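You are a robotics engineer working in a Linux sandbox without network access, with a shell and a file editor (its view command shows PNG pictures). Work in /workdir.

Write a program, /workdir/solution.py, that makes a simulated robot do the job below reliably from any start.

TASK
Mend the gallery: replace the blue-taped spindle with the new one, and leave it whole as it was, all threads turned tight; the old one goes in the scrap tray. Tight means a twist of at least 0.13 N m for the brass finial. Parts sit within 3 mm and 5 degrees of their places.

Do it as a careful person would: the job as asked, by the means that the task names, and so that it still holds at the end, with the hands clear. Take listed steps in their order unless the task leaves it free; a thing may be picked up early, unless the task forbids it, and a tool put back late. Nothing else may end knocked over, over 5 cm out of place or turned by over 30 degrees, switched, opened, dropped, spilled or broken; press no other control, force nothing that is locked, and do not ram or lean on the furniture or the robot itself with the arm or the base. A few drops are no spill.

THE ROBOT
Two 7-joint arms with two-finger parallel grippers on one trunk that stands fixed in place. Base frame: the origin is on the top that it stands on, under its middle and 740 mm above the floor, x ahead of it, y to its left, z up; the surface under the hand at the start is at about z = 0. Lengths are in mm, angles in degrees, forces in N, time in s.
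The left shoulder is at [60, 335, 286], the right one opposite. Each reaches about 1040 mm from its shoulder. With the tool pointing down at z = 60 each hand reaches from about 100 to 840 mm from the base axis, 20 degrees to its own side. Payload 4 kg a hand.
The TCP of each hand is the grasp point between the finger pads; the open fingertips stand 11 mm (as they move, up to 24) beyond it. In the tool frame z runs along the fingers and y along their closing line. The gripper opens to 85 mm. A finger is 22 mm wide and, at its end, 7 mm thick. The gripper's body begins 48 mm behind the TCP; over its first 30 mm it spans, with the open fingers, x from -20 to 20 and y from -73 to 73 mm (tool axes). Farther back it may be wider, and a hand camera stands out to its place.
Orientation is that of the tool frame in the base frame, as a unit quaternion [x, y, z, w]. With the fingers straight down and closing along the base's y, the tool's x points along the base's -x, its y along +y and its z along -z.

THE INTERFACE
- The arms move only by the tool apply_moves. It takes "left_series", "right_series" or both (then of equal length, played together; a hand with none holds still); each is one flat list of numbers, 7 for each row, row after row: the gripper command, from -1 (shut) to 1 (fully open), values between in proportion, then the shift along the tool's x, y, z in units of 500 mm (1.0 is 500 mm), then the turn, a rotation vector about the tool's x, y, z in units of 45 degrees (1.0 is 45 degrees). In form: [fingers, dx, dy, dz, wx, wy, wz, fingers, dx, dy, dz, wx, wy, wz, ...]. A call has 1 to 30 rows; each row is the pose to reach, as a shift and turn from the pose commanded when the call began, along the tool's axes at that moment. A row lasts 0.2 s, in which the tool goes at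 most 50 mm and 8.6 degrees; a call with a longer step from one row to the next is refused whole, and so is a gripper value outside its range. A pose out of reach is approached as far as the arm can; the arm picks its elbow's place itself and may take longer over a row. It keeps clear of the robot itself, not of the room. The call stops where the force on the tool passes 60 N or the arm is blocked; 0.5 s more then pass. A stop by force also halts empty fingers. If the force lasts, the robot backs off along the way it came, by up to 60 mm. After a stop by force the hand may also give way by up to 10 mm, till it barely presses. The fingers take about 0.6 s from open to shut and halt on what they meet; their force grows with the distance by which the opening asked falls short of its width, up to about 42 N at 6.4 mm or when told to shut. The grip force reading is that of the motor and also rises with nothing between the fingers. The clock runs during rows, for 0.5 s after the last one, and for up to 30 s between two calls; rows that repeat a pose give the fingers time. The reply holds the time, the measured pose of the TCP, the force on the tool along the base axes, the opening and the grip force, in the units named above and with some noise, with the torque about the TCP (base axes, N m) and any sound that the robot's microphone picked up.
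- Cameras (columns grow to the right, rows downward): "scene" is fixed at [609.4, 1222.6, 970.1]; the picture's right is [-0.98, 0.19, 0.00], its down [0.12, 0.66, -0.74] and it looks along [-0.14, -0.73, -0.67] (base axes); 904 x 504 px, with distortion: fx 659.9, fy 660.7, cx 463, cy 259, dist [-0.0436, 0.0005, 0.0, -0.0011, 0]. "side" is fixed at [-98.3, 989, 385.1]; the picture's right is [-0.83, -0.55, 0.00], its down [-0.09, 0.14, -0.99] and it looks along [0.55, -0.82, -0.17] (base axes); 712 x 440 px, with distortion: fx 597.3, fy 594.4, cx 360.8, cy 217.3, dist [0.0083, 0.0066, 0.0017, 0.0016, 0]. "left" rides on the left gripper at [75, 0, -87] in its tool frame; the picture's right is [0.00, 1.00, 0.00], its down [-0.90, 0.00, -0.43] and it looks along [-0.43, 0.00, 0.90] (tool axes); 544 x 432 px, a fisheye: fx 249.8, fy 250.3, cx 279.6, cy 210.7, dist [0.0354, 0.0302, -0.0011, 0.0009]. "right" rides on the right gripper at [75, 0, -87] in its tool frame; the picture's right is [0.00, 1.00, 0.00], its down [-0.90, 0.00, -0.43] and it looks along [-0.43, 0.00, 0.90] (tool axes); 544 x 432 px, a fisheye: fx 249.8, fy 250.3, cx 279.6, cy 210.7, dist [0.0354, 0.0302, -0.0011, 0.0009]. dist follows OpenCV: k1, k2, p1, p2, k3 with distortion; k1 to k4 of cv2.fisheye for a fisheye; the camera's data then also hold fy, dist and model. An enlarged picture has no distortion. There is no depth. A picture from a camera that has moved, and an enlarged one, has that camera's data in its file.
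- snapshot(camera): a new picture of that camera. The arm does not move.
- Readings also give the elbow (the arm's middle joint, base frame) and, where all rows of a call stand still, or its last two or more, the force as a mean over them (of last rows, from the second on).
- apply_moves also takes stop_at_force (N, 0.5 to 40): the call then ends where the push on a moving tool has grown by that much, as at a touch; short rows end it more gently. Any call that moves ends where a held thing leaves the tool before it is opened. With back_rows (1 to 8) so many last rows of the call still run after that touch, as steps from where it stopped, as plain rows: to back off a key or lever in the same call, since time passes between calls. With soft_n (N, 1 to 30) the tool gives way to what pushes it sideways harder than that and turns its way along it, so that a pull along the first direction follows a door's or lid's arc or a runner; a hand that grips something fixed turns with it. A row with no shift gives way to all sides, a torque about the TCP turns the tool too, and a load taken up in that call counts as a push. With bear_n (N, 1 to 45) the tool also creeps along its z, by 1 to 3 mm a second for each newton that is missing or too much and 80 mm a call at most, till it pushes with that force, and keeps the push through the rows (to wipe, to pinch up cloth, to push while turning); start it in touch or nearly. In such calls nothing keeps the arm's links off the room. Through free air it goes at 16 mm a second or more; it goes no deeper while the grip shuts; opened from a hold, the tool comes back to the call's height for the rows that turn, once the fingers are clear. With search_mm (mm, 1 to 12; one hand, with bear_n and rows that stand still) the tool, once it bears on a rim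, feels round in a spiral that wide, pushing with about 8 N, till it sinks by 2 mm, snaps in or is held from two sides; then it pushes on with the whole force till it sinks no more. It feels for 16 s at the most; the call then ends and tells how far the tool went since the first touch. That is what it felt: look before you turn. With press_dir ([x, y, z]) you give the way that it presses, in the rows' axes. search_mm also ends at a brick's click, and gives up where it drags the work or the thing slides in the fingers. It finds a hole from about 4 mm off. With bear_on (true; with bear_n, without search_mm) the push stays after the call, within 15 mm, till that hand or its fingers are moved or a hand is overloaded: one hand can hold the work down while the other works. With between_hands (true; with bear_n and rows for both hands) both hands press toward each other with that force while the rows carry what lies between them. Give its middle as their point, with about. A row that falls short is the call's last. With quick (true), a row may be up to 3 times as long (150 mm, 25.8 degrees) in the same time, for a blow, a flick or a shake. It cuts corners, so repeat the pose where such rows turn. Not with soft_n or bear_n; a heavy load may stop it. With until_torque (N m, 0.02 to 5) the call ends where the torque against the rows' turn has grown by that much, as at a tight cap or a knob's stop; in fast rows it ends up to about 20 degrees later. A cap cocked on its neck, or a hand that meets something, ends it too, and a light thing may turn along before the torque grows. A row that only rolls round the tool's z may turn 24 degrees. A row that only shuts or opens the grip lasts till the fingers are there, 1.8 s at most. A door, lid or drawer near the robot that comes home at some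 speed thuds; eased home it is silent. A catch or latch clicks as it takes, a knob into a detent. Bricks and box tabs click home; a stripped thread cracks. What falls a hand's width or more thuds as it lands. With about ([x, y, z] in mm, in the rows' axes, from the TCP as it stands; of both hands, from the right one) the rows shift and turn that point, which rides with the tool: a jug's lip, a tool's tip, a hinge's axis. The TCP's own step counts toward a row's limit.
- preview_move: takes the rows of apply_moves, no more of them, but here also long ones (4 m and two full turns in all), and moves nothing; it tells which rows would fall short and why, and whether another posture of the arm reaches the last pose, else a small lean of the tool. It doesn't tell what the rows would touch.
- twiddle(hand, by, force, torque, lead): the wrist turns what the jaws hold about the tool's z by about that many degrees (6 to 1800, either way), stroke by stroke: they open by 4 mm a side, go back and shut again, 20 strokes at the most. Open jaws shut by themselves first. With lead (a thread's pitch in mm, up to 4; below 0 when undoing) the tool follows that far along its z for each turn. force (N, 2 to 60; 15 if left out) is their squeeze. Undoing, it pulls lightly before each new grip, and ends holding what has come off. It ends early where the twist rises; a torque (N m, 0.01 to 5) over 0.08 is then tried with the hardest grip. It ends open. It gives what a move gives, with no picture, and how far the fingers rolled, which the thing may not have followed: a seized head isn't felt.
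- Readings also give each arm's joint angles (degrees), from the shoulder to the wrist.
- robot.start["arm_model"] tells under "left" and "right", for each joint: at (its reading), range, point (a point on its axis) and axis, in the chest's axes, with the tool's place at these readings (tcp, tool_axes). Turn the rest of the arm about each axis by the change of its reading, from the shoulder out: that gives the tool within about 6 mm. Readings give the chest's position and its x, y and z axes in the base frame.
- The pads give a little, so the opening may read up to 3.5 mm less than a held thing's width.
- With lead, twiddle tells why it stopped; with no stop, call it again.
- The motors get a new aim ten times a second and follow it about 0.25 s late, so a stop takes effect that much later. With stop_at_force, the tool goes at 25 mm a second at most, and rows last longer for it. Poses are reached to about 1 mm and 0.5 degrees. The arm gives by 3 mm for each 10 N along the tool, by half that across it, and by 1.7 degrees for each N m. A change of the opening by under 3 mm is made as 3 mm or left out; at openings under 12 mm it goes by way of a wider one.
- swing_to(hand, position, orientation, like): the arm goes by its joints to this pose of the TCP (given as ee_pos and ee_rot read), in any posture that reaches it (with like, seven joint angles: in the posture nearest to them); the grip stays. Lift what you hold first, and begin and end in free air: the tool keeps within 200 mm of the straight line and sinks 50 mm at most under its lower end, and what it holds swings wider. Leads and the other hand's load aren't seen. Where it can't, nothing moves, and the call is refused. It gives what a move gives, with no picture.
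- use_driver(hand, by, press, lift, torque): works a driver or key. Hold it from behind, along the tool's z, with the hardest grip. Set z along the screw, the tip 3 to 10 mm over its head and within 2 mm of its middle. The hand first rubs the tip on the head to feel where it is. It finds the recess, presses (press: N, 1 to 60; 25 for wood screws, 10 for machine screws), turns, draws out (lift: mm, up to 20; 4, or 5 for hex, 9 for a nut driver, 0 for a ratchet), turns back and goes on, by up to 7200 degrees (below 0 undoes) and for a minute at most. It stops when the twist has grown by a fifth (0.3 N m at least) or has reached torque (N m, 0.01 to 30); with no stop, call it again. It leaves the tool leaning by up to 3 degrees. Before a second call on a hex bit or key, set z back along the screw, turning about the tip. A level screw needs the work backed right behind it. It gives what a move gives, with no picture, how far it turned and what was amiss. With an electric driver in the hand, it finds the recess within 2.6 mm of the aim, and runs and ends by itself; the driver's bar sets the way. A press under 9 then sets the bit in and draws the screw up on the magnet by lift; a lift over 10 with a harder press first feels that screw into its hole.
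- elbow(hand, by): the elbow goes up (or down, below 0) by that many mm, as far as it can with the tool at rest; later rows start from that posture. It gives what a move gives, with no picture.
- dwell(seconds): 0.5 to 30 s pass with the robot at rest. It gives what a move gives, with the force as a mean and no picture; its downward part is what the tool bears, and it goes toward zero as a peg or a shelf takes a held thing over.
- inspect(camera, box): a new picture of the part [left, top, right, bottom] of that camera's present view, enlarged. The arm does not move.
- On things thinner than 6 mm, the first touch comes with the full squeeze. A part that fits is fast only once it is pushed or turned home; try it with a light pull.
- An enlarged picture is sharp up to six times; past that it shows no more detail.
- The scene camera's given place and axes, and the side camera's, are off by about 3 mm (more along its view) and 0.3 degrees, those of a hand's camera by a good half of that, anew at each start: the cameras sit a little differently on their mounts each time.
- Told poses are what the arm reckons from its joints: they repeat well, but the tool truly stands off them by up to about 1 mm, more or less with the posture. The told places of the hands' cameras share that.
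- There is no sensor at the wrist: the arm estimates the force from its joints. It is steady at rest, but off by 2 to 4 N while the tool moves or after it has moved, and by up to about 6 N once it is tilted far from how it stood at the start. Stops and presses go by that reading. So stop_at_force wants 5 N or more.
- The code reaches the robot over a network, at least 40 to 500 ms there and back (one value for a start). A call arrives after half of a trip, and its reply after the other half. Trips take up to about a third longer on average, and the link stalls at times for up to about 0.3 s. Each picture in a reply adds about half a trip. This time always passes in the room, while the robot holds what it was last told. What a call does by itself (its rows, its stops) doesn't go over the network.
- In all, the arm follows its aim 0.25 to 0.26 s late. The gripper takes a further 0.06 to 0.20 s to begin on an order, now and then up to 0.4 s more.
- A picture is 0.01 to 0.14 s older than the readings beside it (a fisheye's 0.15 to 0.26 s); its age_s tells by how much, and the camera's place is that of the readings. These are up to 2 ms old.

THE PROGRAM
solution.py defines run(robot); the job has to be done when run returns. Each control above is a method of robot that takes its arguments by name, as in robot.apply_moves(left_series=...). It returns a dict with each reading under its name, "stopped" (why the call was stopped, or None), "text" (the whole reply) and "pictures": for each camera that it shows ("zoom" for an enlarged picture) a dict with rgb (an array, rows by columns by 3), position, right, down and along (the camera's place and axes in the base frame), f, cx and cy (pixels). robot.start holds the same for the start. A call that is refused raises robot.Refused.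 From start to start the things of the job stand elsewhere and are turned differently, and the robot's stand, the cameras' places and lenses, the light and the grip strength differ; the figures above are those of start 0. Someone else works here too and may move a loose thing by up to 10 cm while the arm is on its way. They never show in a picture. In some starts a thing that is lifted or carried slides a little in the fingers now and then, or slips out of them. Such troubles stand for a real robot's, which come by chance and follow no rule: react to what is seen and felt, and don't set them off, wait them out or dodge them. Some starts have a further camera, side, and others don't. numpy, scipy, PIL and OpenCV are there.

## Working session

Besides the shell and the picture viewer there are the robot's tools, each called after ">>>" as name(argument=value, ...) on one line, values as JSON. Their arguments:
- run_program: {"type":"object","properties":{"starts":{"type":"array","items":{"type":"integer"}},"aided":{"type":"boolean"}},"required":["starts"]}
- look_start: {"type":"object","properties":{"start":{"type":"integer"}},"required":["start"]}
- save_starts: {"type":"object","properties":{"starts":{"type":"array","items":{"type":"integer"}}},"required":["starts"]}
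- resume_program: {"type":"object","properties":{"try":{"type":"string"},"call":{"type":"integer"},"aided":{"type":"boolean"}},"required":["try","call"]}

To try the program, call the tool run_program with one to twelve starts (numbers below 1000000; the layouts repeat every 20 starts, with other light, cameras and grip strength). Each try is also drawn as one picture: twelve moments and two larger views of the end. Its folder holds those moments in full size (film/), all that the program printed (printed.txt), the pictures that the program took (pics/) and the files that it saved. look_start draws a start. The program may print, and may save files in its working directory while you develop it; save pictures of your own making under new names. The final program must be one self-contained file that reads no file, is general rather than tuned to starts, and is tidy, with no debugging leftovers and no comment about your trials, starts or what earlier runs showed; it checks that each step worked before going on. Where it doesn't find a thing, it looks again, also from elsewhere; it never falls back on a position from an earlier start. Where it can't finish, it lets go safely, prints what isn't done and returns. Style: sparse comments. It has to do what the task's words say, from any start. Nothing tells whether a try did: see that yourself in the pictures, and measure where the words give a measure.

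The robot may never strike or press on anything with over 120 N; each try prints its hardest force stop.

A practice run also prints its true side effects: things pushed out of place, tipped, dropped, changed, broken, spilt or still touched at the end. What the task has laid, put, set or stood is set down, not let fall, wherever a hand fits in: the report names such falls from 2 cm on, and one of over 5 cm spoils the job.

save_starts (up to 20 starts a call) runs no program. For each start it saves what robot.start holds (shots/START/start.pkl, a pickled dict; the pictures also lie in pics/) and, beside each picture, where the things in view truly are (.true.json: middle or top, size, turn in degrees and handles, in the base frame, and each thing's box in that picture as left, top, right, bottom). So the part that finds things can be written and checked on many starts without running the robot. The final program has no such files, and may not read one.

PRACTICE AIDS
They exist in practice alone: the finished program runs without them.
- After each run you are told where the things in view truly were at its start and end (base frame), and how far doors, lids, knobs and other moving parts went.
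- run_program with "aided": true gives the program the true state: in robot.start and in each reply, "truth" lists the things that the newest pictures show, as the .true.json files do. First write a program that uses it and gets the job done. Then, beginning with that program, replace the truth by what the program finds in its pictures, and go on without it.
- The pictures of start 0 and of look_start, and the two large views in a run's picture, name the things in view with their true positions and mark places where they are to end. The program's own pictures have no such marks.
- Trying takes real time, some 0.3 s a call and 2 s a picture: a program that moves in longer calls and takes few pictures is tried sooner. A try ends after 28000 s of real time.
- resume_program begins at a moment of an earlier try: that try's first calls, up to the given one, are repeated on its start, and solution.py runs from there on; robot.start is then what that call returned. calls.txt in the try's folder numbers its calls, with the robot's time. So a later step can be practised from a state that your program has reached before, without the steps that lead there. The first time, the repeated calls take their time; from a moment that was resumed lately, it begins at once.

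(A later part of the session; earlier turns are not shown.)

```bash
cd /workdir; cat src/e_job.py
```

```text
# ---------------------------------------------------------------- the job

SEARCH = [0 * X, 0 * X] + [r * vec(math.cos(a), math.sin(a), 0) for r, count in ((1.2, 6), (2.4, 8))
                           for a in np.arange(count) * 2 * np.pi / count]
HANDOVER = vec(340, 100, 280)


class Job:
    def __init__(self, robot):
        self.robot, self.arm, self.other = robot, Arm(robot, 'left'), Arm(robot, 'right')
        self.mount = np.zeros(6)
        self.lens = View(robot.start['pictures']['left'], self.mount)
        self.camera = compose(inverse(self.arm.pose), self.lens.told)
        self.finials = [Finial('far finial', POST_X), Finial('near finial', -POST_X)]
        self.rail, self.old, self.new = Rail('rail'), Spindle('old spindle', True), Spindle('new spindle', False)
        self.colours = self.gallery = self.slot = self.setback = None
        self.failed_grips = []

    # ---- looking

    def look(self):
        return View(self.robot.snapshot(camera='left')['pictures']['left'], self.mount)

    def zoom(self, point, radius):
        self.lens.told = compose(self.arm.pose, self.camera)
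        middle = self.lens.remount(self.mount).project(point)
        half = np.clip(radius / self.lens.pixel_size(point), 45, 200)
        middle = np.clip(middle, half, np.array(self.lens.rgb.shape[1::-1]) - half)
        reply = self.robot.inspect(camera='left', box=[int(v) for v in (*(middle - half), *(middle + half))])
        return View(reply['pictures']['zoom'], self.mount)

    def stand(self, p, yaw):
        self.arm.travel(Pose(p, down(yaw)), None if self.arm.load else 85)

    def look_from(self, p, yaw):
        self.stand(p, yaw)
        return self.look()

    def outward(self, point):
        return azimuth(point - self.arm.shoulder)

    def free_roll(self, point):
        """How far the hand may roll either way from facing outward; less where the shoulder is in the way."""
        return np.interp(apart(point, self.arm.shoulder), (140, 260), (55, 135))

    def from_both_sides(self, point, z, radius=None):
        """Two opposite views from above a point, enlarged if a radius is given."""
        views, outward = [], self.outward(point)
        above = point + max(128 - apart(point, self.arm.shoulder), 0) * spin(UP * outward)[:, 0]
        first = math.copysign(min(self.free_roll(point), 80), self.arm.yaw_of(self.arm.aim) - outward)
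        for roll in (first, -first):
            self.stand(at_height(above, z), outward + roll)
            views.append(self.zoom(point, radius) if radius else self.look())
        return views

    def on_gallery(self, x, y=0.0, z=0.0):
        return compose(self.gallery, upright((x, y, z)))

    @property
    def yaw(self):
        return azimuth(self.gallery.R[:, 0])

    def beside_gallery(self, points):
        x, y, _ = np.moveaxis(place(inverse(self.gallery), points), -1, 0)
        return np.hypot(np.maximum(np.abs(x) - 150, 0), np.maximum(np.abs(y) - 32, 0))

    def find_gallery(self):
        for x, y, z, yaw in ((380, 350, 350, 90), (400, 280, 380, 0), (380, 420, 400, 90), (380, 220, 400, 90)):
            view = self.look_from(vec(x, y, z), yaw)
            self.colours = Colours(view)
            gallery = gallery_in(view, self.colours)
            if gallery:
                return gallery
        raise Trouble('the gallery was not found')

    def find_taped_slot(self):
        for side in (-1, 1):
            view = self.look_from(self.on_gallery(20, 110 * side, 240).p, self.yaw + 90 * side)
            tape = self.colours.mask(view, 'tape')
            blue = [view.find(tape, place(self.gallery, grid([x], [0], range(50, 104, 2)))).sum() for x in SLOTS]
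            if max(blue) > 2 and max(blue) > 3 * sorted(blue)[-2]:
                return SLOTS[int(np.argmax(blue))]
        raise Trouble('no blue tape was seen')

    def calibrate(self, wide):
        """Find the camera's true mount, and the finials, from the wide views and close ones all round."""
        ends = [self.on_gallery(x, z=RAIL_TOP).p for x in (-POST_X, POST_X)]
        sights = [(view, k) for view in wide for k in (0, 1)]
        for roll in (135, 45, -45, -135):
            self.stand(ends[1] + 80 * UP, self.outward(ends[1]) + roll)
            sights.append((self.zoom(ends[1] + BALL, 24), 1))

        def misfit(values):
            spots = [vec(*values[6:8], RAIL_TOP), vec(*values[8:], RAIL_TOP)]
            parts = [values[:3] / 3, values[3:6] / 0.4, [(apart(*spots) - 2 * POST_X) / 0.3]]
            for view, k, pixel in marks:
                off = view.remount(values[:6]).project(spots[k] + BALL) - pixel
                parts.append(np.arcsinh(off * view.pixel_size(spots[k]) / 0.25))
            return np.concatenate(parts)

        for reach in (8, 2):
            marks = []
            for view, k in sights:
                pose, share = fit([view.remount(self.mount)], FINIAL, upright(ends[k]), LEVEL, reach)
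                if share > 0.45:
                    marks.append((view, k, view.project(pose.p + BALL)))
            if len(marks) < 6:
                raise Trouble('the finials could not be measured')
            values = least_squares(misfit, [*self.mount, *ends[0][:2], *ends[1][:2]]).x
            self.mount, ends = values[:6], [vec(*values[6:8], RAIL_TOP), vec(*values[8:], RAIL_TOP)]
        self.gallery = frame_between(*ends)

    def survey(self):
        self.gallery = self.find_gallery()
        self.slot = self.find_taped_slot()
        wide = [self.look_from(self.on_gallery(20, y, 290).p, self.yaw + yaw)
                for y, yaw in ((-70, -90), (0, 0), (70, 90))]
        self.calibrate(wide)
        bench = place(self.gallery, grid(range(-80, 81, 10), range(-200, -79, 10)))
        self.colours.bench = np.median(wide[0].sample(wide[0].project(bench)), 0)
        self.rail.spot = self.choose_spot(self.rail, [view.remount(self.mount) for view in wide], (0, -160))

    def spare_in(self, views):
        spots = [spot for spot in standing_spindles(views, self.colours, BLOCK_FOOT) if self.beside_gallery(spot) > 10]
        fits = [fit(views, SPINDLE, upright(at_height(spot, BLOCK_FOOT)), LEVEL, 8) for spot in spots[:4]]
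        pose, share = max(fits, key=lambda found: found[1], default=(None, 0))
        return pose if share > 0.45 else None

    def find_spare(self):
        for x, y, yaw in ((170, -20, 90), (140, -60, 0), (170, 40, -90), (60, -140, 90), (260, -20, 90)):
            spare = self.spare_in([self.look_from(self.on_gallery(x, y, 320).p, self.yaw + yaw)])
            if spare:
                return spare
        return self.standing_at_slot(self.new)

    def find_tray(self):
        for x, y, yaw in ((215, -30, 90), (260, 60, 0), (280, -100, 90), (120, 0, 90)):
            tray = tray_in(self.look_from(self.on_gallery(x, y, 330).p, self.yaw + yaw), self.colours)
            if tray:
                return tray
        raise Trouble('the scrap tray was not found')

    def sightings(self, part, views, station):
        """Where the views show something like the part, on the bench or, for a finial, on the rail."""
        near = (apart(PLAN.points, station) < 270) & (apart(PLAN.points, self.arm.shoulder) < 720)
        beside = self.beside_gallery(PLAN.points) > 8
        if part not in self.finials:
            return part.sightings(views, self.colours, near & beside)
        twin, = (finial for finial in self.finials if finial is not part)
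        for spot in (twin.left_at, self.on_gallery(twin.post).p):
            near &= spot is None or apart(PLAN.points, spot) > 18
        return (part.sightings(views, self.colours, near & beside)
                + part.sightings(views, self.colours, near & ~beside, RAIL_TOP))

    def on_stud(self, pose):
        return pose.R[2, 2] > 0.98 and any(apart(pose.p, self.on_gallery(x).p) < 7 for x in (-POST_X, POST_X))

    def search_bench(self, part):
        """Look for a part where it was left, then all round the gallery. Returns its pose and the views, or None."""
        for station in (part.left_at, *place(self.gallery, vec((0, -110, 0), (0, 60, 0), (200, -40, 0), (0, -300, 0)))):
            self.arm.straighten()
            views = self.from_both_sides(station, 260)
            for spot, guesses in sorted(self.sightings(part, views, station), key=lambda s: apart(s[0], part.left_at)):
                with suppress(Trouble):
                    z = 215 if apart(spot, self.gallery.p) < 190 else BENCH_CLEAR
                    close = self.from_both_sides(spot + 14 * UP, z, part.size)
                    pose, share = pose_at_rest(close, part.shape, guesses, part.propped_at(spot))
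                    if share > part.least_fit and part.is_itself(close, self.colours, pose) and not self.on_stud(pose):
                        part.left_at = spot
                        return pose, views + [self.look()]
        return None

    def footprint(self, part):
        return np.outer(np.arange(-part.span, part.span + 1, 10), self.gallery.R[:, 0])

    def choose_spot(self, part, views, wish):
        """Bare bench for a part, on the robot's side of the gallery and with room for the hand."""
        spots = place(self.gallery, grid(range(-100, 111, 5), range(-230, -89, 5)))
        feet = spots[:, None] + self.footprint(part)
        clearance = clearance_in(views, self.colours)
        least = PLAN.at(clearance, feet).min(1)
        good = (least > 20) & (PLAN.at(clearance, spots) > 30)
        good &= [self.arm.has_room(Pose(spot + 23 * UP, down(0))) for spot in spots]
        spare = self.spare_in(views)
        if spare:
            good &= (apart(feet, spare.p).min(1) > 62) & (apart(spots, spare.p) > 88)
        for other in (self.rail, *self.finials):
            if other is not part and other.spot is not None:
                good &= apart(feet[:, :, None], other.spot + self.footprint(other)).min((1, 2)) > 54
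        cost = apart(spots, self.on_gallery(*wish).p) + 10 * np.maximum(30 - least, 0)
        return spots[good][np.argmin(cost[good])] if good.any() else None

    def reserve_spot(self, part, wish):
        views = []
        for x, y in ((-20, -90), (-60, -240), (60, -165), (-90, -120)):
            views.append(self.look_from(self.on_gallery(x, y, 260).p, self.yaw))
            part.spot = self.choose_spot(part, views, wish)
            if part.spot is not None:
                return
        raise Trouble(f'there is no free place on the bench for the {part.name}')

    # ---- handling

    def reach_in(self, part, tool, way=-UP, gap=None):
        """Line up with a grip and move in along `way`, feeling for anything in it."""
        self.arm.go(Pose(tool.p + way * (way @ (self.arm.aim.p - tool.p)), tool.R), gap=gap or part.gap)
        if self.arm.feel(tool.p - self.arm.aim.p, 10):
            raise Trouble(f'something is in the way to the {part.name}')
        self.arm.settle(tool, slack=0.7)

    def view_held(self, part, pose):
        point, radius = part.sight
        return self.zoom(place(pose, point), radius)

    def take(self, part, pose, look=True):
        """Shut the fingers on a part and, while it still rests, see just where it is in them."""
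        self.arm.grip(0)
        if not any(-4 < self.arm.width - width < 2 for width in part.widths):
            raise Trouble(f'the {part.name} is not between the fingers')
        if look:
            view = self.view_held(part, pose)
            pose = measure(part.name, [view], part.held_shape, [pose], (2, 2, 0, 0, 0, 0.5), 3, 0.4)
        self.arm.load, self.arm.hold = part, compose(inverse(self.arm.pose), pose)

    def draw_out(self, by):
        start, name = self.arm.aim, self.arm.load.name
        if self.arm.feel(by * UP, 15):
            self.arm.go(start, step=2)
            self.arm.let_go()
            raise Trouble(f'the {name} does not come free')

    def collides(self, points, spare, top):
        x, y, z = np.abs(place(inverse(self.gallery), points)).T
        hits = (x < 150) & (y < np.where(z < BASE_TOP + 5, 32, 18)) & (z < top)
        if spare:
            hits |= (apart(points, spare.p) < 26) & (z < BLOCK_FOOT + SPINDLE.length + 8)
        return hits.any()

    def crowds(self, points, part):
        """Whether the points would meet a parked finial other than this part."""
        spots = [finial.spot for finial in self.finials if finial is not part and finial.spot is not None]
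        return any(((apart(points, spot) < 20) & (points[:, 2] < FINIAL.length + 5)).any() for spot in spots)

    def drawbacks(self, part, tool, hand, views):
        """What speaks against a grip: things under the hand, a wrist rolled far, and having failed before."""
        hidden = ~self.colours.over_bare_bench(views, hand) & (tool.p[2] < RAIL_TOP)
        cramped = 2 * max(hidden.sum() - 6, 0) + 8 * hidden[hand[:, 2] < 30].sum() * (part.spot is None)
        roll = abs(self.arm.yaw_of(tool) - self.outward(tool.p))
        failed = sum(math.dist(old.p, tool.p) < 5 and np.abs(old.R - tool.R).max() < 0.1 for old in self.failed_grips)
        return cramped + max(roll - 120, 0) / 3 + 20 * self.crowds(hand, part) + 40 * failed

    def pick_up(self, part, pose, views):
        """Take a loose part with the handiest grip that has room."""
        spare = self.new.left_at is None and self.spare_in(views)
        top = RAIL_TOP - 3 if pose.p[2] > POST_TOP else GALLERY_CLEAR - 10
        choices = []
        for rank, tool in enumerate(part.grips(pose)):
            across = np.abs((place(pose, part.shape.hull) - tool.p) @ tool.R[:, 1]).max()
            gap = 2 * across + part.gap - part.widths[0]
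            hand = place(tool, hand_points(gap))
            if self.arm.has_room(tool) and not self.collides(np.vstack([hand, place(tool, WRIST)]), spare, top):
                choices.append((min(rank, 40) + self.drawbacks(part, tool, hand, views), rank, tool, gap))
        for _, _, tool, gap in sorted(choices):
            if self.arm.reaches(Pose(at_height(tool.p, self.arm.aim.p[2]), tool.R), tool):
                return self.try_grip(part, pose, tool, gap)
        if part is self.rail:
            self.drag_clear(place(pose, part.shape.hull))
        raise Trouble(f'the {part.name} lies out of reach')

    def try_grip(self, part, pose, tool, gap):
        """A finial that comes into the fingers askew is kept, so that it gets put down in the open."""
        try:
            self.reach_in(part, tool, gap=gap)
            self.take(part, part.gripped(pose, tool))
        except Trouble:
            self.failed_grips.append(tool)
            if part in self.finials and not self.arm.gap and 18 < self.arm.width < 44:
                self.arm.load, self.arm.hold = part, compose(inverse(self.arm.pose), pose)
            raise
        finally:
            if self.arm.load:
                part.spot = None

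    def drag_clear(self, corners):
        """Slide what lies too near the gallery for the hand away from it, under the shut fingertips."""
        top = at_height(corners.mean(0), corners[:, 2].max())
< truncated lines 289-452 >
... in yaws if view_clear else ():
            tool = self.arm.tool_for(upright(foot), down(yaw, -slant))
            way = self.arm.way_to(Pose(tool.p, down(yaw, FINIAL_LEAN))) + [tool]
            if self.arm.has_room(tool) and self.arm.reaches(*way):
                self.arm.go(*way)
                return
        raise Trouble(f'the {self.arm.load.name} is held askew')

    def place_finial(self, finial):
        foot = self.on_gallery(finial.post, z=RAIL_TOP + THREAD_TURNS * PITCH).p

        def locate():
            if self.check_load() or self.arm.slant > 5:
                self.gauge_load(self.on_gallery(0.75 * finial.post, z=RAIL_TOP).p)
            return at_height(self.measure_stud(finial), foot[2])

        self.raise_over(foot + 40 * UP)
        self.seat(locate, STUD_TOP - foot[2], 1.7, lambda: self.on_thread(finial))
        finial.spot = None

    def tighten(self, finial, foot):
        """Short strokes, until the wrist feels about twice the twist that counts as tight."""
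        self.arm.grip(finial.gap)
        for _ in range(7):
            self.arm.go(self.turning_grip(at_height(foot, RAIL_TOP), 25))
            if self.arm.twist(50, 0.25):
                return True
        return False

    def screw_down(self, finial):
        foot, undone = self.measure_on_post(finial)
        for _ in range(4):
            self.turn_finial(finial, foot, THREAD_TURNS * 360 if undone > 1850 else max(undone, 20))
            felt = self.tighten(finial, foot)
            self.leave_finial(finial)
            foot, undone = self.measure_on_post(finial)
            if felt and undone < 280:
                return
        raise Trouble(f'the {finial.name} does not come tight')

    # ---- rail

    def measure_posts(self, _=None):
        """The far post, seen from straight above, sets the gallery's place; the near one its direction."""
        self.stand(self.on_gallery(8, z=225).p, self.yaw)
        near, far = [measure('post', [self.zoom(top.p + 10 * UP, 24)], POST, [top], (3, 3, 0, 0, 0, 0), 5, 0.45).p
                     for top in (self.on_gallery(x, z=POST_TOP) for x in (-POST_X, POST_X))]
        self.gallery = frame_between(far - 2 * POST_X * unit(far - near), far)

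    def measure_on_posts(self, rail):
        home = self.on_gallery(0, z=POST_TOP)
        views = self.from_both_sides(home.p + 14 * UP, 260, rail.size)
        guesses = [compose(home, Pose(z * UP, spin(tip * Y)))
                   for z, tip in ((0, 0), (8, 0), (23, 0), (13, 5), (13, -5))]
        return measure('rail', views, RAIL, guesses, (5, 5, 2, 0, 1, 2), 10, 0.55, home.R)

    def see_rail_home(self, rail):
        if place(self.measure_on_posts(rail), np.outer((-POST_X, POST_X), X))[:, 2].max() > POST_TOP + 3:
            raise Trouble('the rail stands proud')

    def lift_rail(self, rail):
        self.reserve_spot(rail, (0, -160))
        pose = self.measure_on_posts(rail)
        self.reach_in(rail, compose(upright(pose.p, azimuth(pose.R[:, 0])), Pose(vec(8, 0, 23), down(0))))
        self.take(rail, pose, look=False)
        self.draw_out(12)
        clear = self.arm.aim.p + 24 * UP
        self.arm.go(clear, clear, at_height(rail.spot + 8 * self.gallery.R[:, 0], clear[2]))

    def sockets_show(self, pose):
        view = self.zoom(place(pose, RAIL_SOCKET.points.mean(0)), 20)
        return fit([view], RAIL_SOCKET, pose, (3, 3, 0, 0, 0, 0), 5)[1] > 0.65

    def right_way_up(self):
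        return self.arm.hold.R[2, 2] < -0.7 and not self.sockets_show(self.arm.load_pose)

    def take_end(self, rail, roll):
        """The other hand comes in on the level and takes the held rail by its end."""
        end = Pose(place(self.arm.load_pose, vec(-105, 0, 7)), down(-90, 90) @ spin(UP * roll))
        self.other.swing(Pose(end.p - 90 * Y, end.R), like=[-28, 47, -16, 132, -72, 80, -roll])
        self.other.go(end.p - 90 * Y, gap=60)
        if self.other.feel(90 * Y, 10):
            raise Trouble('something is in the way to the rail')
        self.other.grip(0)
        if self.other.width < 8:
            raise Trouble('the rail is not between the fingers')
        self.other.load, self.other.hold = rail, compose(inverse(self.other.pose), self.arm.load_pose)

    def turn_over(self, rail):
        """The other hand rolls the rail's plain face up and hands it back."""
        arm, other = self.arm, self.other
        rolls = (180,) if arm.hold.R[2, 2] < -0.7 else (90, -180)
        arm.travel(Pose(HANDOVER, down(90) @ Rotation.align_vectors([X], [arm.hold.R[:, 0]])[0].as_matrix()))
        pose = upright(place(arm.load_pose, 7 * UP) - 7 * UP, 90)
        try:
            self.take_end(rail, 90 - rolls[0])
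            arm.let_go()
            for by in rolls:
                other.play(other.roll_rows(other.aim, by, 0))
                if not self.sockets_show(pose):
                    break
            self.reach_in(rail, rail.grips(pose)[0], gap=60)
            self.take(rail, pose, look=False)
        finally:
            if other.load and not arm.load:
                other.feel(-other.aim.p[2] * UP)
            other.load = None
            other.grip(60)
            with suppress(Trouble):
                other.go(other.aim.p - 90 * other.aim.R[:, 2])
            self.make_room()

    def hole_shift(self, rail):
        """How far along the held rail its far hole shows from where it should; tipping shifts it."""
        held = self.arm.load_pose
        pose = measure('rail', [self.view_held(rail, held)], RAIL_HOLE, [held], (3, 1, 0, 0, 0, 0), 5, 0.6, held.R)
        return (pose.p - held.p) @ held.R[:, 0]

    def fit_rail(self, rail):
        """A rail that lands on a stud tips in the fingers, and would jam if pushed on."""
        if not self.right_way_up():
            raise Trouble('the rail is the wrong way up')
        self.arm.travel(self.arm.tool_for(self.on_gallery(0, -90, STUD_TOP + 25)))
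        self.check_load()
        self.arm.go(self.arm.tool_for(self.on_gallery(0, 0, STUD_TOP + 25)))
        holes = place(self.arm.hold, np.outer((-POST_X, POST_X), X))
        self.arm.settle(self.arm.tool_for(self.on_gallery(0, 0, STUD_TOP + 4)), holes)
        before = self.hole_shift(rail)
        if abs(before) < 1.2 and not self.arm.feel(-10 * UP) and abs(self.hole_shift(rail) - before) < 0.9:
            self.arm.feel(-22 * UP, 8)
            if 2 < self.arm.load_pose.p[2] - POST_TOP < 6:
                self.arm.feel(-12 * UP, 10)
        if self.arm.load_pose.p[2] > POST_TOP + 6:
            self.arm.go(at_height(self.arm.aim.p, STUD_TOP + 45), step=5)
            raise Trouble('the rail does not go onto its studs')
        self.arm.let_go()
        rail.spot = None

    # ---- spindles

    def standing_at_slot(self, spindle):
        """A spindle in the socket, or on the base beside it."""
        homes = [self.on_gallery(self.slot, z=z) for z in (SPINDLE_FOOT, BASE_TOP)]
        views = self.from_both_sides(homes[0].p + 60 * UP, 215, 50)
        pose = measure(spindle.name, views, SPINDLE, homes, (6, 6, 0, 1, 1, 0), 16, 0.5)
        if not spindle.is_itself(views, self.colours, pose):
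            raise Trouble(f'the {spindle.name} was not found')
        return pose

    def pull_old(self, spindle):
        pose, R = self.standing_at_slot(spindle), down(self.yaw + 90, 55)
        self.arm.travel(Pose(pose.p + 92 * UP - 69 * R[:, 2], R), spindle.gap)
        self.reach_in(spindle, Pose(pose.p + 92 * UP - 14 * R[:, 2], R), R[:, 2])
        self.take(spindle, pose, look=False)
        self.draw_out(20)
        self.arm.go(self.arm.aim.p + 25 * UP - 60 * self.gallery.R[:, 1])

    def scrap(self, spindle):
        tray = self.find_tray()
        yaw = nearest_turn(azimuth(tray.R[:, 0]), -90, 180)
        self.hover(tray.p + 4 * UP, down(yaw, spindle.resting(self.arm.slant)[1]))
        floor = place(tray, grid(range(-72, 73, 4), (-36, -32, -28, 28, 32, 36)))
        if self.colours.over_bare_bench([self.look()], floor).mean() > 0.08:
            raise Trouble('the scrap tray has moved')
        self.set_down(4)
        self.arm.go(Pose(tray.p + 160 * UP, down(yaw)))

    def see_scrapped(self, _):
        tray = self.find_tray()
        view = self.zoom(at_height(tray.p, 15), 100)
        floor = place(tray, grid(range(-60, 61, 2), range(-44, 45, 2), [15]))
        if view.find(self.colours.mask(view, 'tape'), floor).sum() < 15:
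            raise Trouble('the old spindle is not in the tray')

    def pull_spare(self, spindle):
        guess, R = self.find_spare(), down(self.yaw + 90)
        self.arm.travel(Pose(guess.p + 150 * UP, R), spindle.gap + 10)
        pose = measure(spindle.name, [self.zoom(guess.p + 65 * UP, 36)], SPINDLE, [guess], (4, 4, 0, 1, 1, 0), 6, 0.5)
        self.reach_in(spindle, Pose(place(pose, 99 * UP), R))
        self.take(spindle, pose)
        self.draw_out(20)

    def measure_socket(self):
        mouth = self.on_gallery(self.slot, z=BASE_TOP)
        return measure('socket', [self.zoom(mouth.p, 16)], SOCKET, [mouth], (2, 2, 0, 0, 0, 0), 3, 0.5).p

    def see_socket_free(self):
        self.stand(self.on_gallery(self.slot, z=175).p, self.yaw + 90)
        self.measure_socket()

    def fit_spare(self, spindle):
        def locate():
            self.check_load()
            return self.measure_socket() - TENON * UP

        if spindle.may_rest(self.arm.slant):
            raise Trouble('the new spindle is held askew')
        above = self.on_gallery(self.slot, z=BASE_TOP + 45)
        self.arm.travel(self.arm.tool_for(above, down(self.yaw + 90, -self.arm.slant)))
        self.seat(locate, TENON, 3.5)

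    def see_fitted(self, spindle):
        home = self.on_gallery(self.slot, z=SPINDLE_FOOT)
        self.stand(home.p + 150 * UP, self.yaw + 90)
        measure(spindle.name, [self.zoom(home.p + 63 * UP, 36)], SPINDLE, [home], (1, 1, 0.5, 2, 2, 0), 3, 0.45)

    # ---- the whole

    def see_whole(self):
        view = self.look_from(self.on_gallery(20, -110, 240).p, self.yaw - 90)
        columns = place(self.gallery, grid(SLOTS, [0], range(62, 86, 2)))
        if self.colours.over_bare_bench([view], columns).reshape(len(SLOTS), -1).mean(1).max() > 0.5:
            raise Trouble('a spindle is missing')

    def make_room(self):
        self.other.swing(Pose(vec(340, -300, 400), down(135)), like=[24, -5, 16, 94, 0, 91, 127])

    def back_off(self):
        if not self.arm.load:
            self.arm.grip(max(self.arm.gap, self.arm.width + 12))
        self.arm.go(at_height(self.arm.aim.p, max(self.arm.aim.p[2], GALLERY_CLEAR + self.arm.hang(self.arm.aim.R))),
                    step=20)

    def attempt(self, step, *args):
        """Whether a step works; if not, the hand is drawn clear."""
        troubles = (Trouble, ValueError, LookupError, self.robot.Refused)
        with suppress(*troubles):
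            if self.arm.load is not self.rail:
                self.arm.straighten()
        try:
            step(*args)
            return True
        except troubles as trouble:
            self.setback = trouble
        with suppress(*troubles):
            self.back_off()
        return False

    def persist(self, step, *args):
        return any(self.attempt(step, *args) for _ in range(4))

    def bring(self, part, take_from_home, deliver):
        if not self.arm.load:
            found = part.left_at is not None and self.search_bench(part)
            if found:
                self.pick_up(part, *found)
            elif take_from_home:
                take_from_home(part)
            else:
                raise Trouble(f'the {part.name} was not found')
        deliver(part)

    def move(self, part, take_from_home, deliver, check, prepare=None, tries=12):
        """Bring a part until the check passes; after a setback it is put down and taken anew."""
        for k in range(tries):
            if k > 1 and part.left_at is None:
                part.left_at = self.gallery.p
            if prepare and not self.arm.load:
                self.attempt(prepare)
            self.attempt(self.bring, part, take_from_home, deliver)
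            if self.arm.load and part.may_rest(self.arm.slant):
                self.attempt(self.park, part)
            if not self.arm.load and self.attempt(check, part):
                return True
        return False

    def loosen(self, finial):
        """A finial that has left its stud meanwhile has to be looked for on the bench."""
        for _ in range(4):
            if self.attempt(self.unscrew, finial):
                return True
            if self.attempt(self.see_stud_bare, finial):
                finial.left_at = self.on_gallery(finial.post).p
                return True
        return False

    def scrap_old(self, tries=12):
        return self.move(self.old, self.pull_old, self.scrap, self.see_scrapped, tries=tries)

    def take_out_old(self):
        """If the old spindle has fallen where the hand cannot get at it yet, the mending goes first."""
        return self.scrap_old(3) or not self.arm.load and self.attempt(self.see_socket_free) or self.scrap_old()

    def leave_old_scrapped(self):
        return self.attempt(self.see_scrapped, self.old) or self.scrap_old()

    def steps(self):
        yield 'move the other arm aside', self.persist, self.make_room
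        yield 'find the gallery', self.persist, self.survey
        for finial in self.finials:
            yield f'unscrew the {finial.name}', self.loosen, finial
            yield f'take off the {finial.name}', self.move, finial, self.lift_finial, self.park, self.see_stud_bare
        yield 'take off the rail', self.move, self.rail, self.lift_rail, self.park, self.measure_posts
        yield 'take out the old spindle', self.take_out_old
        yield 'fit the new spindle', self.move, self.new, self.pull_spare, self.fit_spare, self.see_fitted
        yield ('put the rail back', self.move, self.rail, self.lift_rail, self.fit_rail, self.see_rail_home,
               self.measure_posts)
        for finial in self.finials:
            yield f'put on the {finial.name}', self.move, finial, None, self.place_finial, self.measure_on_post
            yield f'tighten the {finial.name}', self.persist, self.screw_down, finial
        yield 'leave the old spindle in the tray', self.leave_old_scrapped
        yield 'leave the gallery whole', self.persist, self.see_whole

    def put_down_here(self):
        self.arm.feel(-self.arm.aim.p[2] * UP)
        self.arm.let_go()

    def withdraw(self):
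        if self.arm.load:
            self.attempt(self.park, self.arm.load)
        if self.arm.load:
            self.attempt(self.put_down_here)
        self.attempt(self.stand, vec(380, 350, 330), 0)


def run(robot):
    job = Job(robot)
    steps = list(job.steps())
    while steps and steps[0][1](*steps[0][2:]):
        steps.pop(0)
    if steps:
        print(f'Stopped: {job.setback}. Not done:', ', '.join(step[0] for step in steps))
    job.withdraw()
```

```bash
cd /workdir; sed -n 285,456p src/e_job.py
```

```text
    def drag_clear(self, corners):
        """Slide what lies too near the gallery for the hand away from it, under the shut fingertips."""
        top = at_height(corners.mean(0), corners[:, 2].max())
        y = place(inverse(self.gallery), top)[1]
        shift = (88 if y > 0 else -115) - y
        if shift * y > 0:
            R = down(self.yaw + math.copysign(90, y), 10)
            self.arm.travel(Pose(top - 24 * R[:, 2] + 25 * UP, R), 0)
            if self.arm.feel(-(top[2] + 20) * UP):
                pressed = self.arm.aim.p - 2 * UP
                self.arm.go(pressed, pressed + shift * self.gallery.R[:, 1], step=5)

    def check_load(self):
        """Whether the load has slid or tipped in the fingers; if so, its new pose in them is kept."""
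        part, held, tool = self.arm.load, self.arm.load_pose, self.arm.pose
        view = self.view_held(part, held)
        guesses = [compose(tool, compose(Pose(0 * X, spin(tip * Y)), self.arm.hold)) for tip in (0, -4, 4, -10, 10)]
        pose = measure(part.name, [view], part.held_shape, guesses, (4, 0.5, 4, 0.1, 4, 0.3), 7, 0.4, tool.R)
        local, tangents = part.held_shape.outline(place(inverse(held), view.eye))
        across = unit(np.cross(place(held, local) - view.eye, tangents @ held.R.T))
        moved = np.abs(np.sum((place(pose, local) - place(held, local)) * across, -1))
        if np.percentile(moved, 90) < 0.5:
            return False
        self.arm.hold = compose(inverse(tool), pose)
        return True

    def gauge_load(self, point):
        """A picture tells little of the load's distance; touch a point of known height with its foot."""
        hover = self.arm.aim
        self.arm.go(self.arm.tool_for(upright(point + 7 * UP)))
        if self.arm.feel(-14 * UP):
            held = self.arm.load_pose
            ray = held.p - compose(self.arm.pose, self.camera).p
            held = Pose(held.p + ray * (point[2] - held.p[2]) / ray[2], held.R)
            self.arm.hold = compose(inverse(self.arm.pose), held)
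        self.arm.go(at_height(self.arm.aim.p, hover.p[2]), hover)

    def hover(self, spot, R):
        """Bring the load's middle over a spot, its underside 45 mm above it."""
        middle = R @ place(self.arm.hold, self.arm.load.shape.hull).mean(0)
        self.arm.travel(Pose(at_height(spot - middle, spot[2] + 45 + self.arm.hang(R)), R))

    def set_down(self, level):
        touched = self.arm.feel((level - 8 + self.arm.hang(self.arm.aim.R) - self.arm.aim.p[2]) * UP)
        if not touched or self.arm.pose.p[2] - self.arm.hang(self.arm.aim.R) > level + 10:
            raise Trouble(f'the {self.arm.load.name} does not come to rest')
        self.arm.let_go()

    def park(self, part):
        if part is self.rail and not self.right_way_up():
            self.turn_over(part)
        if part.spot is None:
            self.reserve_spot(part, (0, -160) if part is self.rail else (30, -190))
        spot, part.spot = part.spot, None
        turn, lean = part.resting(self.arm.slant)
        self.hover(spot, down(self.yaw + turn, lean))
        with suppress(Trouble):
            self.check_load()
        self.arm.go(Pose(self.arm.aim.p, down(self.yaw + turn, part.resting(self.arm.slant)[1])))
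        self.set_down(0)
        part.spot = spot

    def seat(self, locate, lead_in, slack, caught=lambda: False):
        """Lower the held turned part into its place; where it stands proud, look again and feel round."""
        hover = self.arm.aim
        for shift in SEARCH:
            goal = locate()
            self.arm.settle(self.arm.tool_for(upright(goal + shift + (lead_in + 3) * UP)), self.arm.hold.p[None])
            self.arm.feel(-(lead_in + 8) * UP)
            if self.arm.load_pose.p[2] - goal[2] < slack or caught():
                self.arm.let_go()
                return
            self.arm.go(self.arm.aim.p + 10 * UP, hover)
        raise Trouble(f'the {self.arm.load.name} does not go into its place')

    # ---- finials

    def measure_on_post(self, finial):
        """A finial's foot, and by how many degrees it is unscrewed; the rail in the same views is the datum."""
        foot = self.on_gallery(finial.post, z=RAIL_TOP).p
        views = self.from_both_sides(foot + BALL + 3 * UP, RAIL_TOP + 82, 26)
        guesses = [upright(foot + z * UP) for z in (0, 3, 6)]
        foot = measure(finial.name, views, FINIAL, guesses, (3, 3, 3, 0, 0, 0), 5, 0.5).p
        home = Pose(at_height(foot - finial.post * self.gallery.R[:, 0], POST_TOP), self.gallery.R)
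        height = foot[2] - measure('rail', views, RAIL, [home], (2, 2, 2, 0, 0, 0.3), 2, 0.4, home.R).p[2]
        if finial.seated is None:
            finial.seated = height
        return foot, (height - finial.seated) / PITCH * 360

    def measure_stud(self, finial):
        post = self.on_gallery(finial.post, z=POST_TOP)
        return measure('stud', [self.zoom(post.p + 18 * UP, 16)], STUD_END, [post], (2, 2, 0, 0, 0, 0), 4, 0.5).p

    def see_stud_bare(self, finial):
        above = self.on_gallery(finial.post, z=RAIL_TOP + 80).p
        self.stand(above, self.outward(above))
        self.measure_stud(finial)

    def turning_grip(self, foot, roll):
        """Close to the shoulder the grip is higher up the ball and leans outward."""
        yaw, away = self.outward(foot) + roll, spin(UP * self.outward(foot)) @ Y
        tool = around_ball(foot + BALL, yaw, 0, 14)
        for lean in np.arange(0, 8, 0.25):
            if self.arm.has_room(tool):
                break
            R = spin(away * lean) @ down(yaw)
            tool = Pose(foot + BALL - 19 * R[:, 2], R)
        return tool

    def turn_finial(self, finial, foot, by):
        """Turn a finial stroke by stroke, following its thread; clockwise above zero."""
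        half = math.copysign(self.free_roll(foot), by)
        count = math.ceil(by / (2 * half))
        self.reach_in(finial, self.turning_grip(foot, half))
        for k in range(count):
            z = np.clip(foot[2] - PITCH * by * k / count / 360, RAIL_TOP, RAIL_TOP + THREAD_TURNS * PITCH)
            start, push = self.turning_grip(at_height(foot, z), half), -1.5 if by > 0 and not k else -0.7
            self.arm.stroke(start, by / count, 20 if k else 0, finial.gap, push * UP)

    def leave_finial(self, finial):
        self.arm.grip(finial.gap)
        self.arm.go(self.arm.aim.p + 40 * UP, step=15)

    def unscrew(self, finial):
        """Turn a finial up to the end of its thread, but no farther: a free one falls off easily."""
        for _ in range(4):
            foot, undone = self.measure_on_post(finial)
            if undone > (THREAD_TURNS - 1.5) * 360:
                return at_height(foot, RAIL_TOP + THREAD_TURNS * PITCH)
            margin = 150 if undone else 0
            self.turn_finial(finial, foot, undone + margin - THREAD_TURNS * 360)
            self.leave_finial(finial)
        raise Trouble(f'the {finial.name} does not come loose')

    def on_thread(self, finial):
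        """Whether a small lift of the held finial brings the rail along; a large one would unseat the gallery."""
        start, home, end = self.arm.aim, self.on_gallery(0, z=POST_TOP), self.on_gallery(finial.post, z=RAIL_TOP).p
        before, share = fit([self.zoom(end, 40)], RAIL, home, (3, 3, 0, 0, 0, 0.3), 4, home.R)
        if not self.arm.feel(5 * UP, 15):
            after, _ = fit([self.zoom(end, 40)], RAIL, before, (0.3, 0.3, 4, 0, 0, 0), 6, home.R)
            if share < 0.3 or after.p[2] - before.p[2] < 2:
                return False
        self.arm.go(start, step=2)
        return True

    def lift_finial(self, finial):
        """The last part of a turn frees it, and is made in the grip that lifts it."""
        self.reserve_spot(finial, (0.3 * finial.post, -98))
        foot = self.unscrew(finial)
        roll, yaw = min(self.free_roll(foot) - 15, 80), self.outward(foot)
        for pull in (1, 2.5, 2.5, 2.5, 2.5):
            grips = [around_ball(foot + BALL + pull * share * UP, yaw + (2 * share - 1) * roll, FINIAL_LEAN)
                     for share in np.linspace(0, 1, 5)]
            self.reach_in(finial, grips[0])
            self.take(finial, upright(foot))
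            self.arm.go(*grips[1:])
            if not self.on_thread(finial):
                return self.draw_out(14)
            self.arm.let_go()
        raise Trouble(f'the {finial.name} does not come free')

    def raise_over(self, foot):
        """Bring the held finial upright to a point; one that was picked up lying comes in from the side."""
        slant = self.arm.slant
        yaws = [self.outward(foot)] * (slant < 5) + [self.yaw + turn for turn in (-90, -60, 90, 60)]
        view_clear = abs(self.arm.hold.R[1, 2]) < 0.2 and (-40 < slant < 5 or 63 < slant < 95)
        for yaw in yaws if view_clear else ():
            tool = self.arm.tool_for(upright(foot), down(yaw, -slant))
            way = self.arm.way_to(Pose(tool.p, down(yaw, FINIAL_LEAN))) + [tool]
            if self.arm.has_room(tool) and self.arm.reaches(*way):
                self.arm.go(*way)
```

```bash
cd /workdir; cat src/d_arm.py; cat z_drop.py; cat res.py
```

```text
# ---------------------------------------------------------------- arm

class Arm:
    """One arm; `load` is the part that it holds and `hold` that part's pose in the tool frame."""

    def __init__(self, robot, side):
        self.robot, self.side, self.reply = robot, side, robot.start
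        self.aim, self.gap = self.pose, self.width
        self.load = self.hold = None
        self.shoulder = np.add(robot.start['chest position'], robot.start['arm_model'][side]['point'][1])

    def reading(self, name):
        return np.array(self.reply[f'{self.side}_{name}'], float)

    @property
    def pose(self):
        return Pose(self.reading('ee_pos'), Rotation.from_quat(self.reading('ee_rot')).as_matrix())

    @property
    def width(self):
        return float(self.reading('width'))

    @property
    def load_pose(self):
        return compose(self.pose, self.hold)

    @property
    def slant(self):
        return math.degrees(math.atan2(self.hold.R[0, 2], -self.hold.R[2, 2]))

    def wrist(self, pose):
        return pose.p - 309.5 * pose.R[:, 2] - self.shoulder

    def has_room(self, pose):
        """Whether the elbow can fold far enough for this pose of the tool."""
        return np.linalg.norm(self.wrist(pose)) > 247

    def yaw_of(self, pose):
        """The tool's heading, counted so that the wrist never rolls through its stop."""
        return nearest_turn(heading(pose.R), azimuth(self.wrist(pose)))

    def hang(self, R):
        """How far the hand and its load reach below the TCP in that attitude."""
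        points = [hand_points(self.gap)] + ([place(self.hold, self.load.shape.hull)] if self.load else [])
        return -(np.vstack(points) @ R[2]).min()

    def tool_for(self, goal, R=None):
        """The pose of the tool that puts the load at `goal`; a turned part may face any way."""
        if not isinstance(self.load.shape, Lathe):
            return compose(goal, inverse(self.hold))
        R = self.aim.R if R is None else R
        R = Rotation.align_vectors([goal.R[:, 2]], [R @ self.hold.R[:, 2]])[0].as_matrix() @ R
        return Pose(goal.p - R @ self.hold.p, R)

    def rows(self, steps):
        rows = []
        for gap, pose in steps:
            shift, turn = compose(inverse(self.aim), pose)
            rows += [min(gap / 42.5 - 1, 1), *(shift / 500), *(rotvec(turn) / 45)]
        return {f'{self.side}_series': list(map(float, rows))}

    def play(self, steps, **options):
        """Run (gap, pose) rows. True if a touch that was asked for ended them."""
        for k in range(0, len(steps), 30):
            batch, start = steps[k:k + 30], self.aim
            self.reply = self.robot.apply_moves(**self.rows(batch), **options)
            self.gap, self.aim = batch[-1]
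            stopped, short = self.reply['stopped'] or '', 'out of reach' in self.reply['text']
            if "row's line" in stopped:
                way = unit(self.aim.p - start.p)
                self.aim = Pose(start.p + way * (way @ (self.pose.p - start.p)), self.aim.R)
            elif stopped or short:
                self.aim = self.pose
            if self.load and (self.width < 4 or 'left the' in stopped):
                raise Trouble(f'the {self.unload().name} slipped out of the fingers')
            if short or stopped and 'stop_at_force' not in options:
                raise Trouble(stopped or 'a pose is out of reach')
            if stopped:
                return True
        return False

    def path(self, targets, gap, step):
        steps, a = [], self.aim
        for target in targets:
            b = target if isinstance(target, Pose) else Pose(target, a.R)
            yaws = self.yaw_of(a), self.yaw_of(b if b is target else a)
            ends = [vec(*end.p, yaw, *rotvec(down(yaw).T @ end.R)) for end, yaw in zip((a, b), yaws)]
            shift, roll, lean = map(np.linalg.norm, np.split(ends[1] - ends[0], (3, 4)))
            count = max(1, math.ceil(shift / step), math.ceil((roll + lean) / 8.4))
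            steps += [(gap, Pose(row[:3], down(row[3]) @ spin(row[4:]))) for row in np.linspace(*ends, count + 1)[1:]]
            a = b
        return steps

    def reaches(self, *targets):
        steps = self.path(targets, self.gap, 40)
        steps = steps[::-math.ceil(len(steps) / 30)][::-1]
        return 'would fall short: row' not in self.robot.preview_move(**self.rows(steps))['text']

    def go(self, *targets, gap=None, step=40, **options):
        """Move through poses or points."""
        steps = self.path(targets, self.gap if gap is None else gap, step)
        return self.play(steps + steps[-1:] * (not options), **options)

    def way_to(self, pose):
        """A way that passes over the gallery, unless the pose is straight above or below."""
        if apart(self.aim.p, pose.p) < 10 and np.linalg.norm(rotvec(pose.R @ self.aim.R.T)) < 4:
            return [pose]
        hang = max(self.hang(pose.R), self.hang(self.aim.R))
        z = max(GALLERY_CLEAR + hang, pose.p[2], min(self.aim.p[2], BENCH_CLEAR))
        way = [at_height(self.aim.p, z)] if self.aim.p[2] < z - 1 else []
        return way + [Pose(at_height(pose.p, z), pose.R)] + [pose] * bool(z > pose.p[2])

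    def travel(self, pose, gap=None):
        self.go(*self.way_to(pose), gap=gap)

    def rise(self, z):
        """Straight up or, where the robot's own shoulder blocks that, up and forward."""
        try:
            self.go(at_height(self.aim.p, z))
        except Trouble:
            self.go(at_height(self.aim.p + 100 * X, z))

    def swing(self, pose, **options):
        if self.aim.p[2] < 345:
            self.rise(350)
        self.reply = self.robot.swing_to(hand=self.side, position=pose.p.tolist(),
                                         orientation=Rotation.from_matrix(pose.R).as_quat().tolist(), **options)
        self.aim = self.pose

    def straighten(self):
        """A twisted arm runs into its joints' limits; bring its elbow back up and its hand down."""
        if abs(self.reading('joint angles')[2]) > 40 or self.aim.R[2, 2] > -0.7:
            self.swing(Pose(self.shoulder + (330, 0, 70), down(0)), like=[0, 5, 0, 90, 0, 85, 0])

    def settle(self, pose, marks=np.zeros((1, 3)), slack=0.45):
        """Go to a pose. The joints stick, so come at it anew until the tool's `marks` are over their places."""
        self.go(pose)
        for k in range(9):
            now = self.pose
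            if apart(place(now, marks), place(pose, marks)).max() < slack + 0.03 * k:
                break
            self.aim = Pose(pose.p + 0.4 * (now.p - pose.p), spin(0.4 * rotvec(now.R @ pose.R.T)) @ pose.R)
            away = Pose(pose.p + 1.8 * vec(math.cos(2.4 * k), math.sin(2.4 * k), 1), spin(UP * (-1) ** k) @ pose.R)
            self.play([(self.gap, there) for there in (away, away, pose, pose)])

    def feel(self, shift, force=6):
        """Move slowly until something is touched."""
        return self.go(self.aim.p + shift, step=4, stop_at_force=force)

    def grip(self, gap):
        self.play([(gap, self.aim)])

    def unload(self):
        self.load.left_at = place(self.load_pose, self.load.shape.hull).mean(0)
        part, self.load = self.load, None
        return part

    def let_go(self):
        self.grip(max(self.unload().gap, self.width + 12))
        self.go(self.aim.p - 45 * self.aim.R[:, 2], step=15)

    def roll_rows(self, start, by, gap):
        count = math.ceil(abs(by) / 23.5)
        return [(gap, Pose(start.p, start.R @ spin(UP * by * k / count))) for k in range(1, count + 1)]

    def stroke(self, start, by, gap, free_gap, shift):
        """Open, roll back to `start`, grip, shift and roll by that many degrees (clockwise from above)."""
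        back = self.yaw_of(self.aim) - self.yaw_of(start)
        rows = [(free_gap, self.aim)] + self.roll_rows(self.aim, back, free_gap)
        moved = Pose(start.p + shift, start.R)
        rows += [(free_gap, start), (gap, start), (gap, moved)] + self.roll_rows(moved, by, gap)
        self.play(rows)

    def twist(self, by, torque):
        """Grip, turn and let go; whether the twist rose to that torque."""
        self.reply = self.robot.twiddle(hand=self.side, by=by, force=40, torque=torque)
        self.aim, self.gap = self.pose, self.width
        return 'torque asked for' in (self.reply['stopped'] or '')

# ======== recovery practice (not part of the final program)
def _steps(J):
    rng=np.random.default_rng(int(J.robot.start['pictures']['left']['rgb'].astype(int).sum())%100000)
    def out(*m): _say(*m); print(*m)
    def release(part,p):
        a=J.arm
        a.travel(Pose(at_height(p,max(p[2]+a.hang(a.aim.R),a.aim.p[2])),a.aim.R))
        a.go(at_height(a.aim.p,p[2]+a.hang(a.aim.R)))
        a.unload(); part.spot=None; a.grip(a.width+5); a.grip(85); a.go(at_height(a.aim.p,max(a.aim.p[2],230)))
        out('DROP',place(inverse(J.gallery),p).round(0),'#%d'%_N[0])
    def finial_test():
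        f=J.finials[int(rng.uniform()<0.65)]
        if not (J.loosen(f) and J.attempt(J.bring,J.new,J.pull_spare,lambda s:release(s,at_height(J.find_tray().p,10)))): return False
        def where():
            spot=J.on_gallery(0.3*f.post,-98).p; top=J.on_gallery(f.post).p; u=rng.uniform()
            if u<0.3: return at_height(spot,rng.uniform(80,192))
            if u<0.9: return at_height(spot+(top-spot)*rng.uniform(),192)
            return at_height(top+vec(*rng.normal(0,3,2),0),rng.uniform(160,192))
        n=0
        while _N[0]<330:
            f.left_at=None
            if not J.attempt(J.bring,f,J.lift_finial,lambda f:release(f,where())) and (J.arm.load or f.left_at is None): return False
            if not J.move(f,None,J.place_finial,J.measure_on_post,tries=6): out('GAVE UP after',n); return False
            n+=1
        out('CYCLES',n); return True
    yield 'aside',J.persist,J.make_room
    yield 'survey',J.persist,J.survey
    yield 'test',finial_test

_steps0=Job.steps; _LEFT={}; _RNG=[]
def _pick(J):
    if round(J.robot.start['left_ee_pos'][0],1) in [351.2, 416.1, 433.6]: return _steps(J)
    _LEFT.update({'rail':[2,1/36],'old spindle':[1,1/70],'new spindle':[1,1/70]})
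    _RNG.append(np.random.default_rng(int(J.robot.start['pictures']['left']['rgb'].astype(int).sum())%100000+1))
    return _steps0(J)
Job.steps=_pick
_play1=Arm.play
def _play2(self,steps,**o):
    left=self.load and self.side=='left' and _LEFT.get(self.load.name)
    if left and left[0] and not _JOB[0].other.load and len(steps)>1:
        hits=np.flatnonzero(_RNG[0].uniform(size=len(steps))<left[1])
        if len(hits):
            left[0]-=1
            if _play1(self,steps[:hits[0]+1],**o): return True
            part=self.unload(); m=('DROP',part.name,_who().split('/')[-3:],place(inverse(_JOB[0].gallery),part.left_at).round(0),'#%d'%_N[0]); _say(*m); print(*m)
            _play1(self,[(self.width+8,self.aim)]*4); self.load=part
            return _play1(self,[(0,self.aim)])
    return _play1(self,steps,**o)
Arm.play=_play2
_sb0=Job.search_bench
def _sb(self,part):
    if _N[0]>(760 if _LEFT else 480): raise Trouble('out of calls')
    return _sb0(self,part)
Job.search_bench=_sb
_mv0=Job.attempt
def _mv(self,step,*a):
    return _N[0]<(860 if _LEFT else 520) and _mv0(self,step,*a)
Job.attempt=_mv
import os,pickle,numpy as np
def build(run,first,left={},last=None,extra='',inject=[]):
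    """solution.py that resumes the job at the step whose name starts with `first`."""
    os.system('sh /workdir/mk.sh')
    d=pickle.load(open(f'/workdir/runs/{run}/dbg.pkl','rb')); L=lambda a:np.array(a).tolist()
    s=open('/workdir/solution.py').read()+f'''
_steps0=Job.steps
def _steps(self):
    self.mount=np.array({L(d['mount'])}); self.gallery=Pose(np.array({L(d['gallery'][0])}),np.array({L(d['gallery'][1])})); self.slot=-22.0
    self.colours=Colours.__new__(Colours); self.colours.grey=np.array({L(d['grey'])}); self.colours.bench=np.array({L(d['bench'])})
    for f in self.finials: f.seated=135.0
    for part in (*self.finials,self.rail,self.old,self.new):
        for k,v in {left!r}.items():
            if k in part.name: part.left_at=part.spot=vec(*v,0)
    {extra or 'pass'}
    S=list(_steps0(self)); names=[s[0] for s in S]
    a=[n.startswith({first!r}) for n in names].index(True); b=[n.startswith({last!r}) for n in names].index(True) if {last!r} else len(S)
    return S[a:b+1]
Job.steps=_steps
_run1=run
def run(robot):
    r=robot.snapshot(camera='left'); robot.start['pictures']=r['pictures']
    _INJECT.extend([dict(zip(('part','who','at','yaw','lean','roll'),i)) for i in {inject!r}])
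    _run1(robot)
'''
    open('/workdir/solution.py','w').write(s)
```

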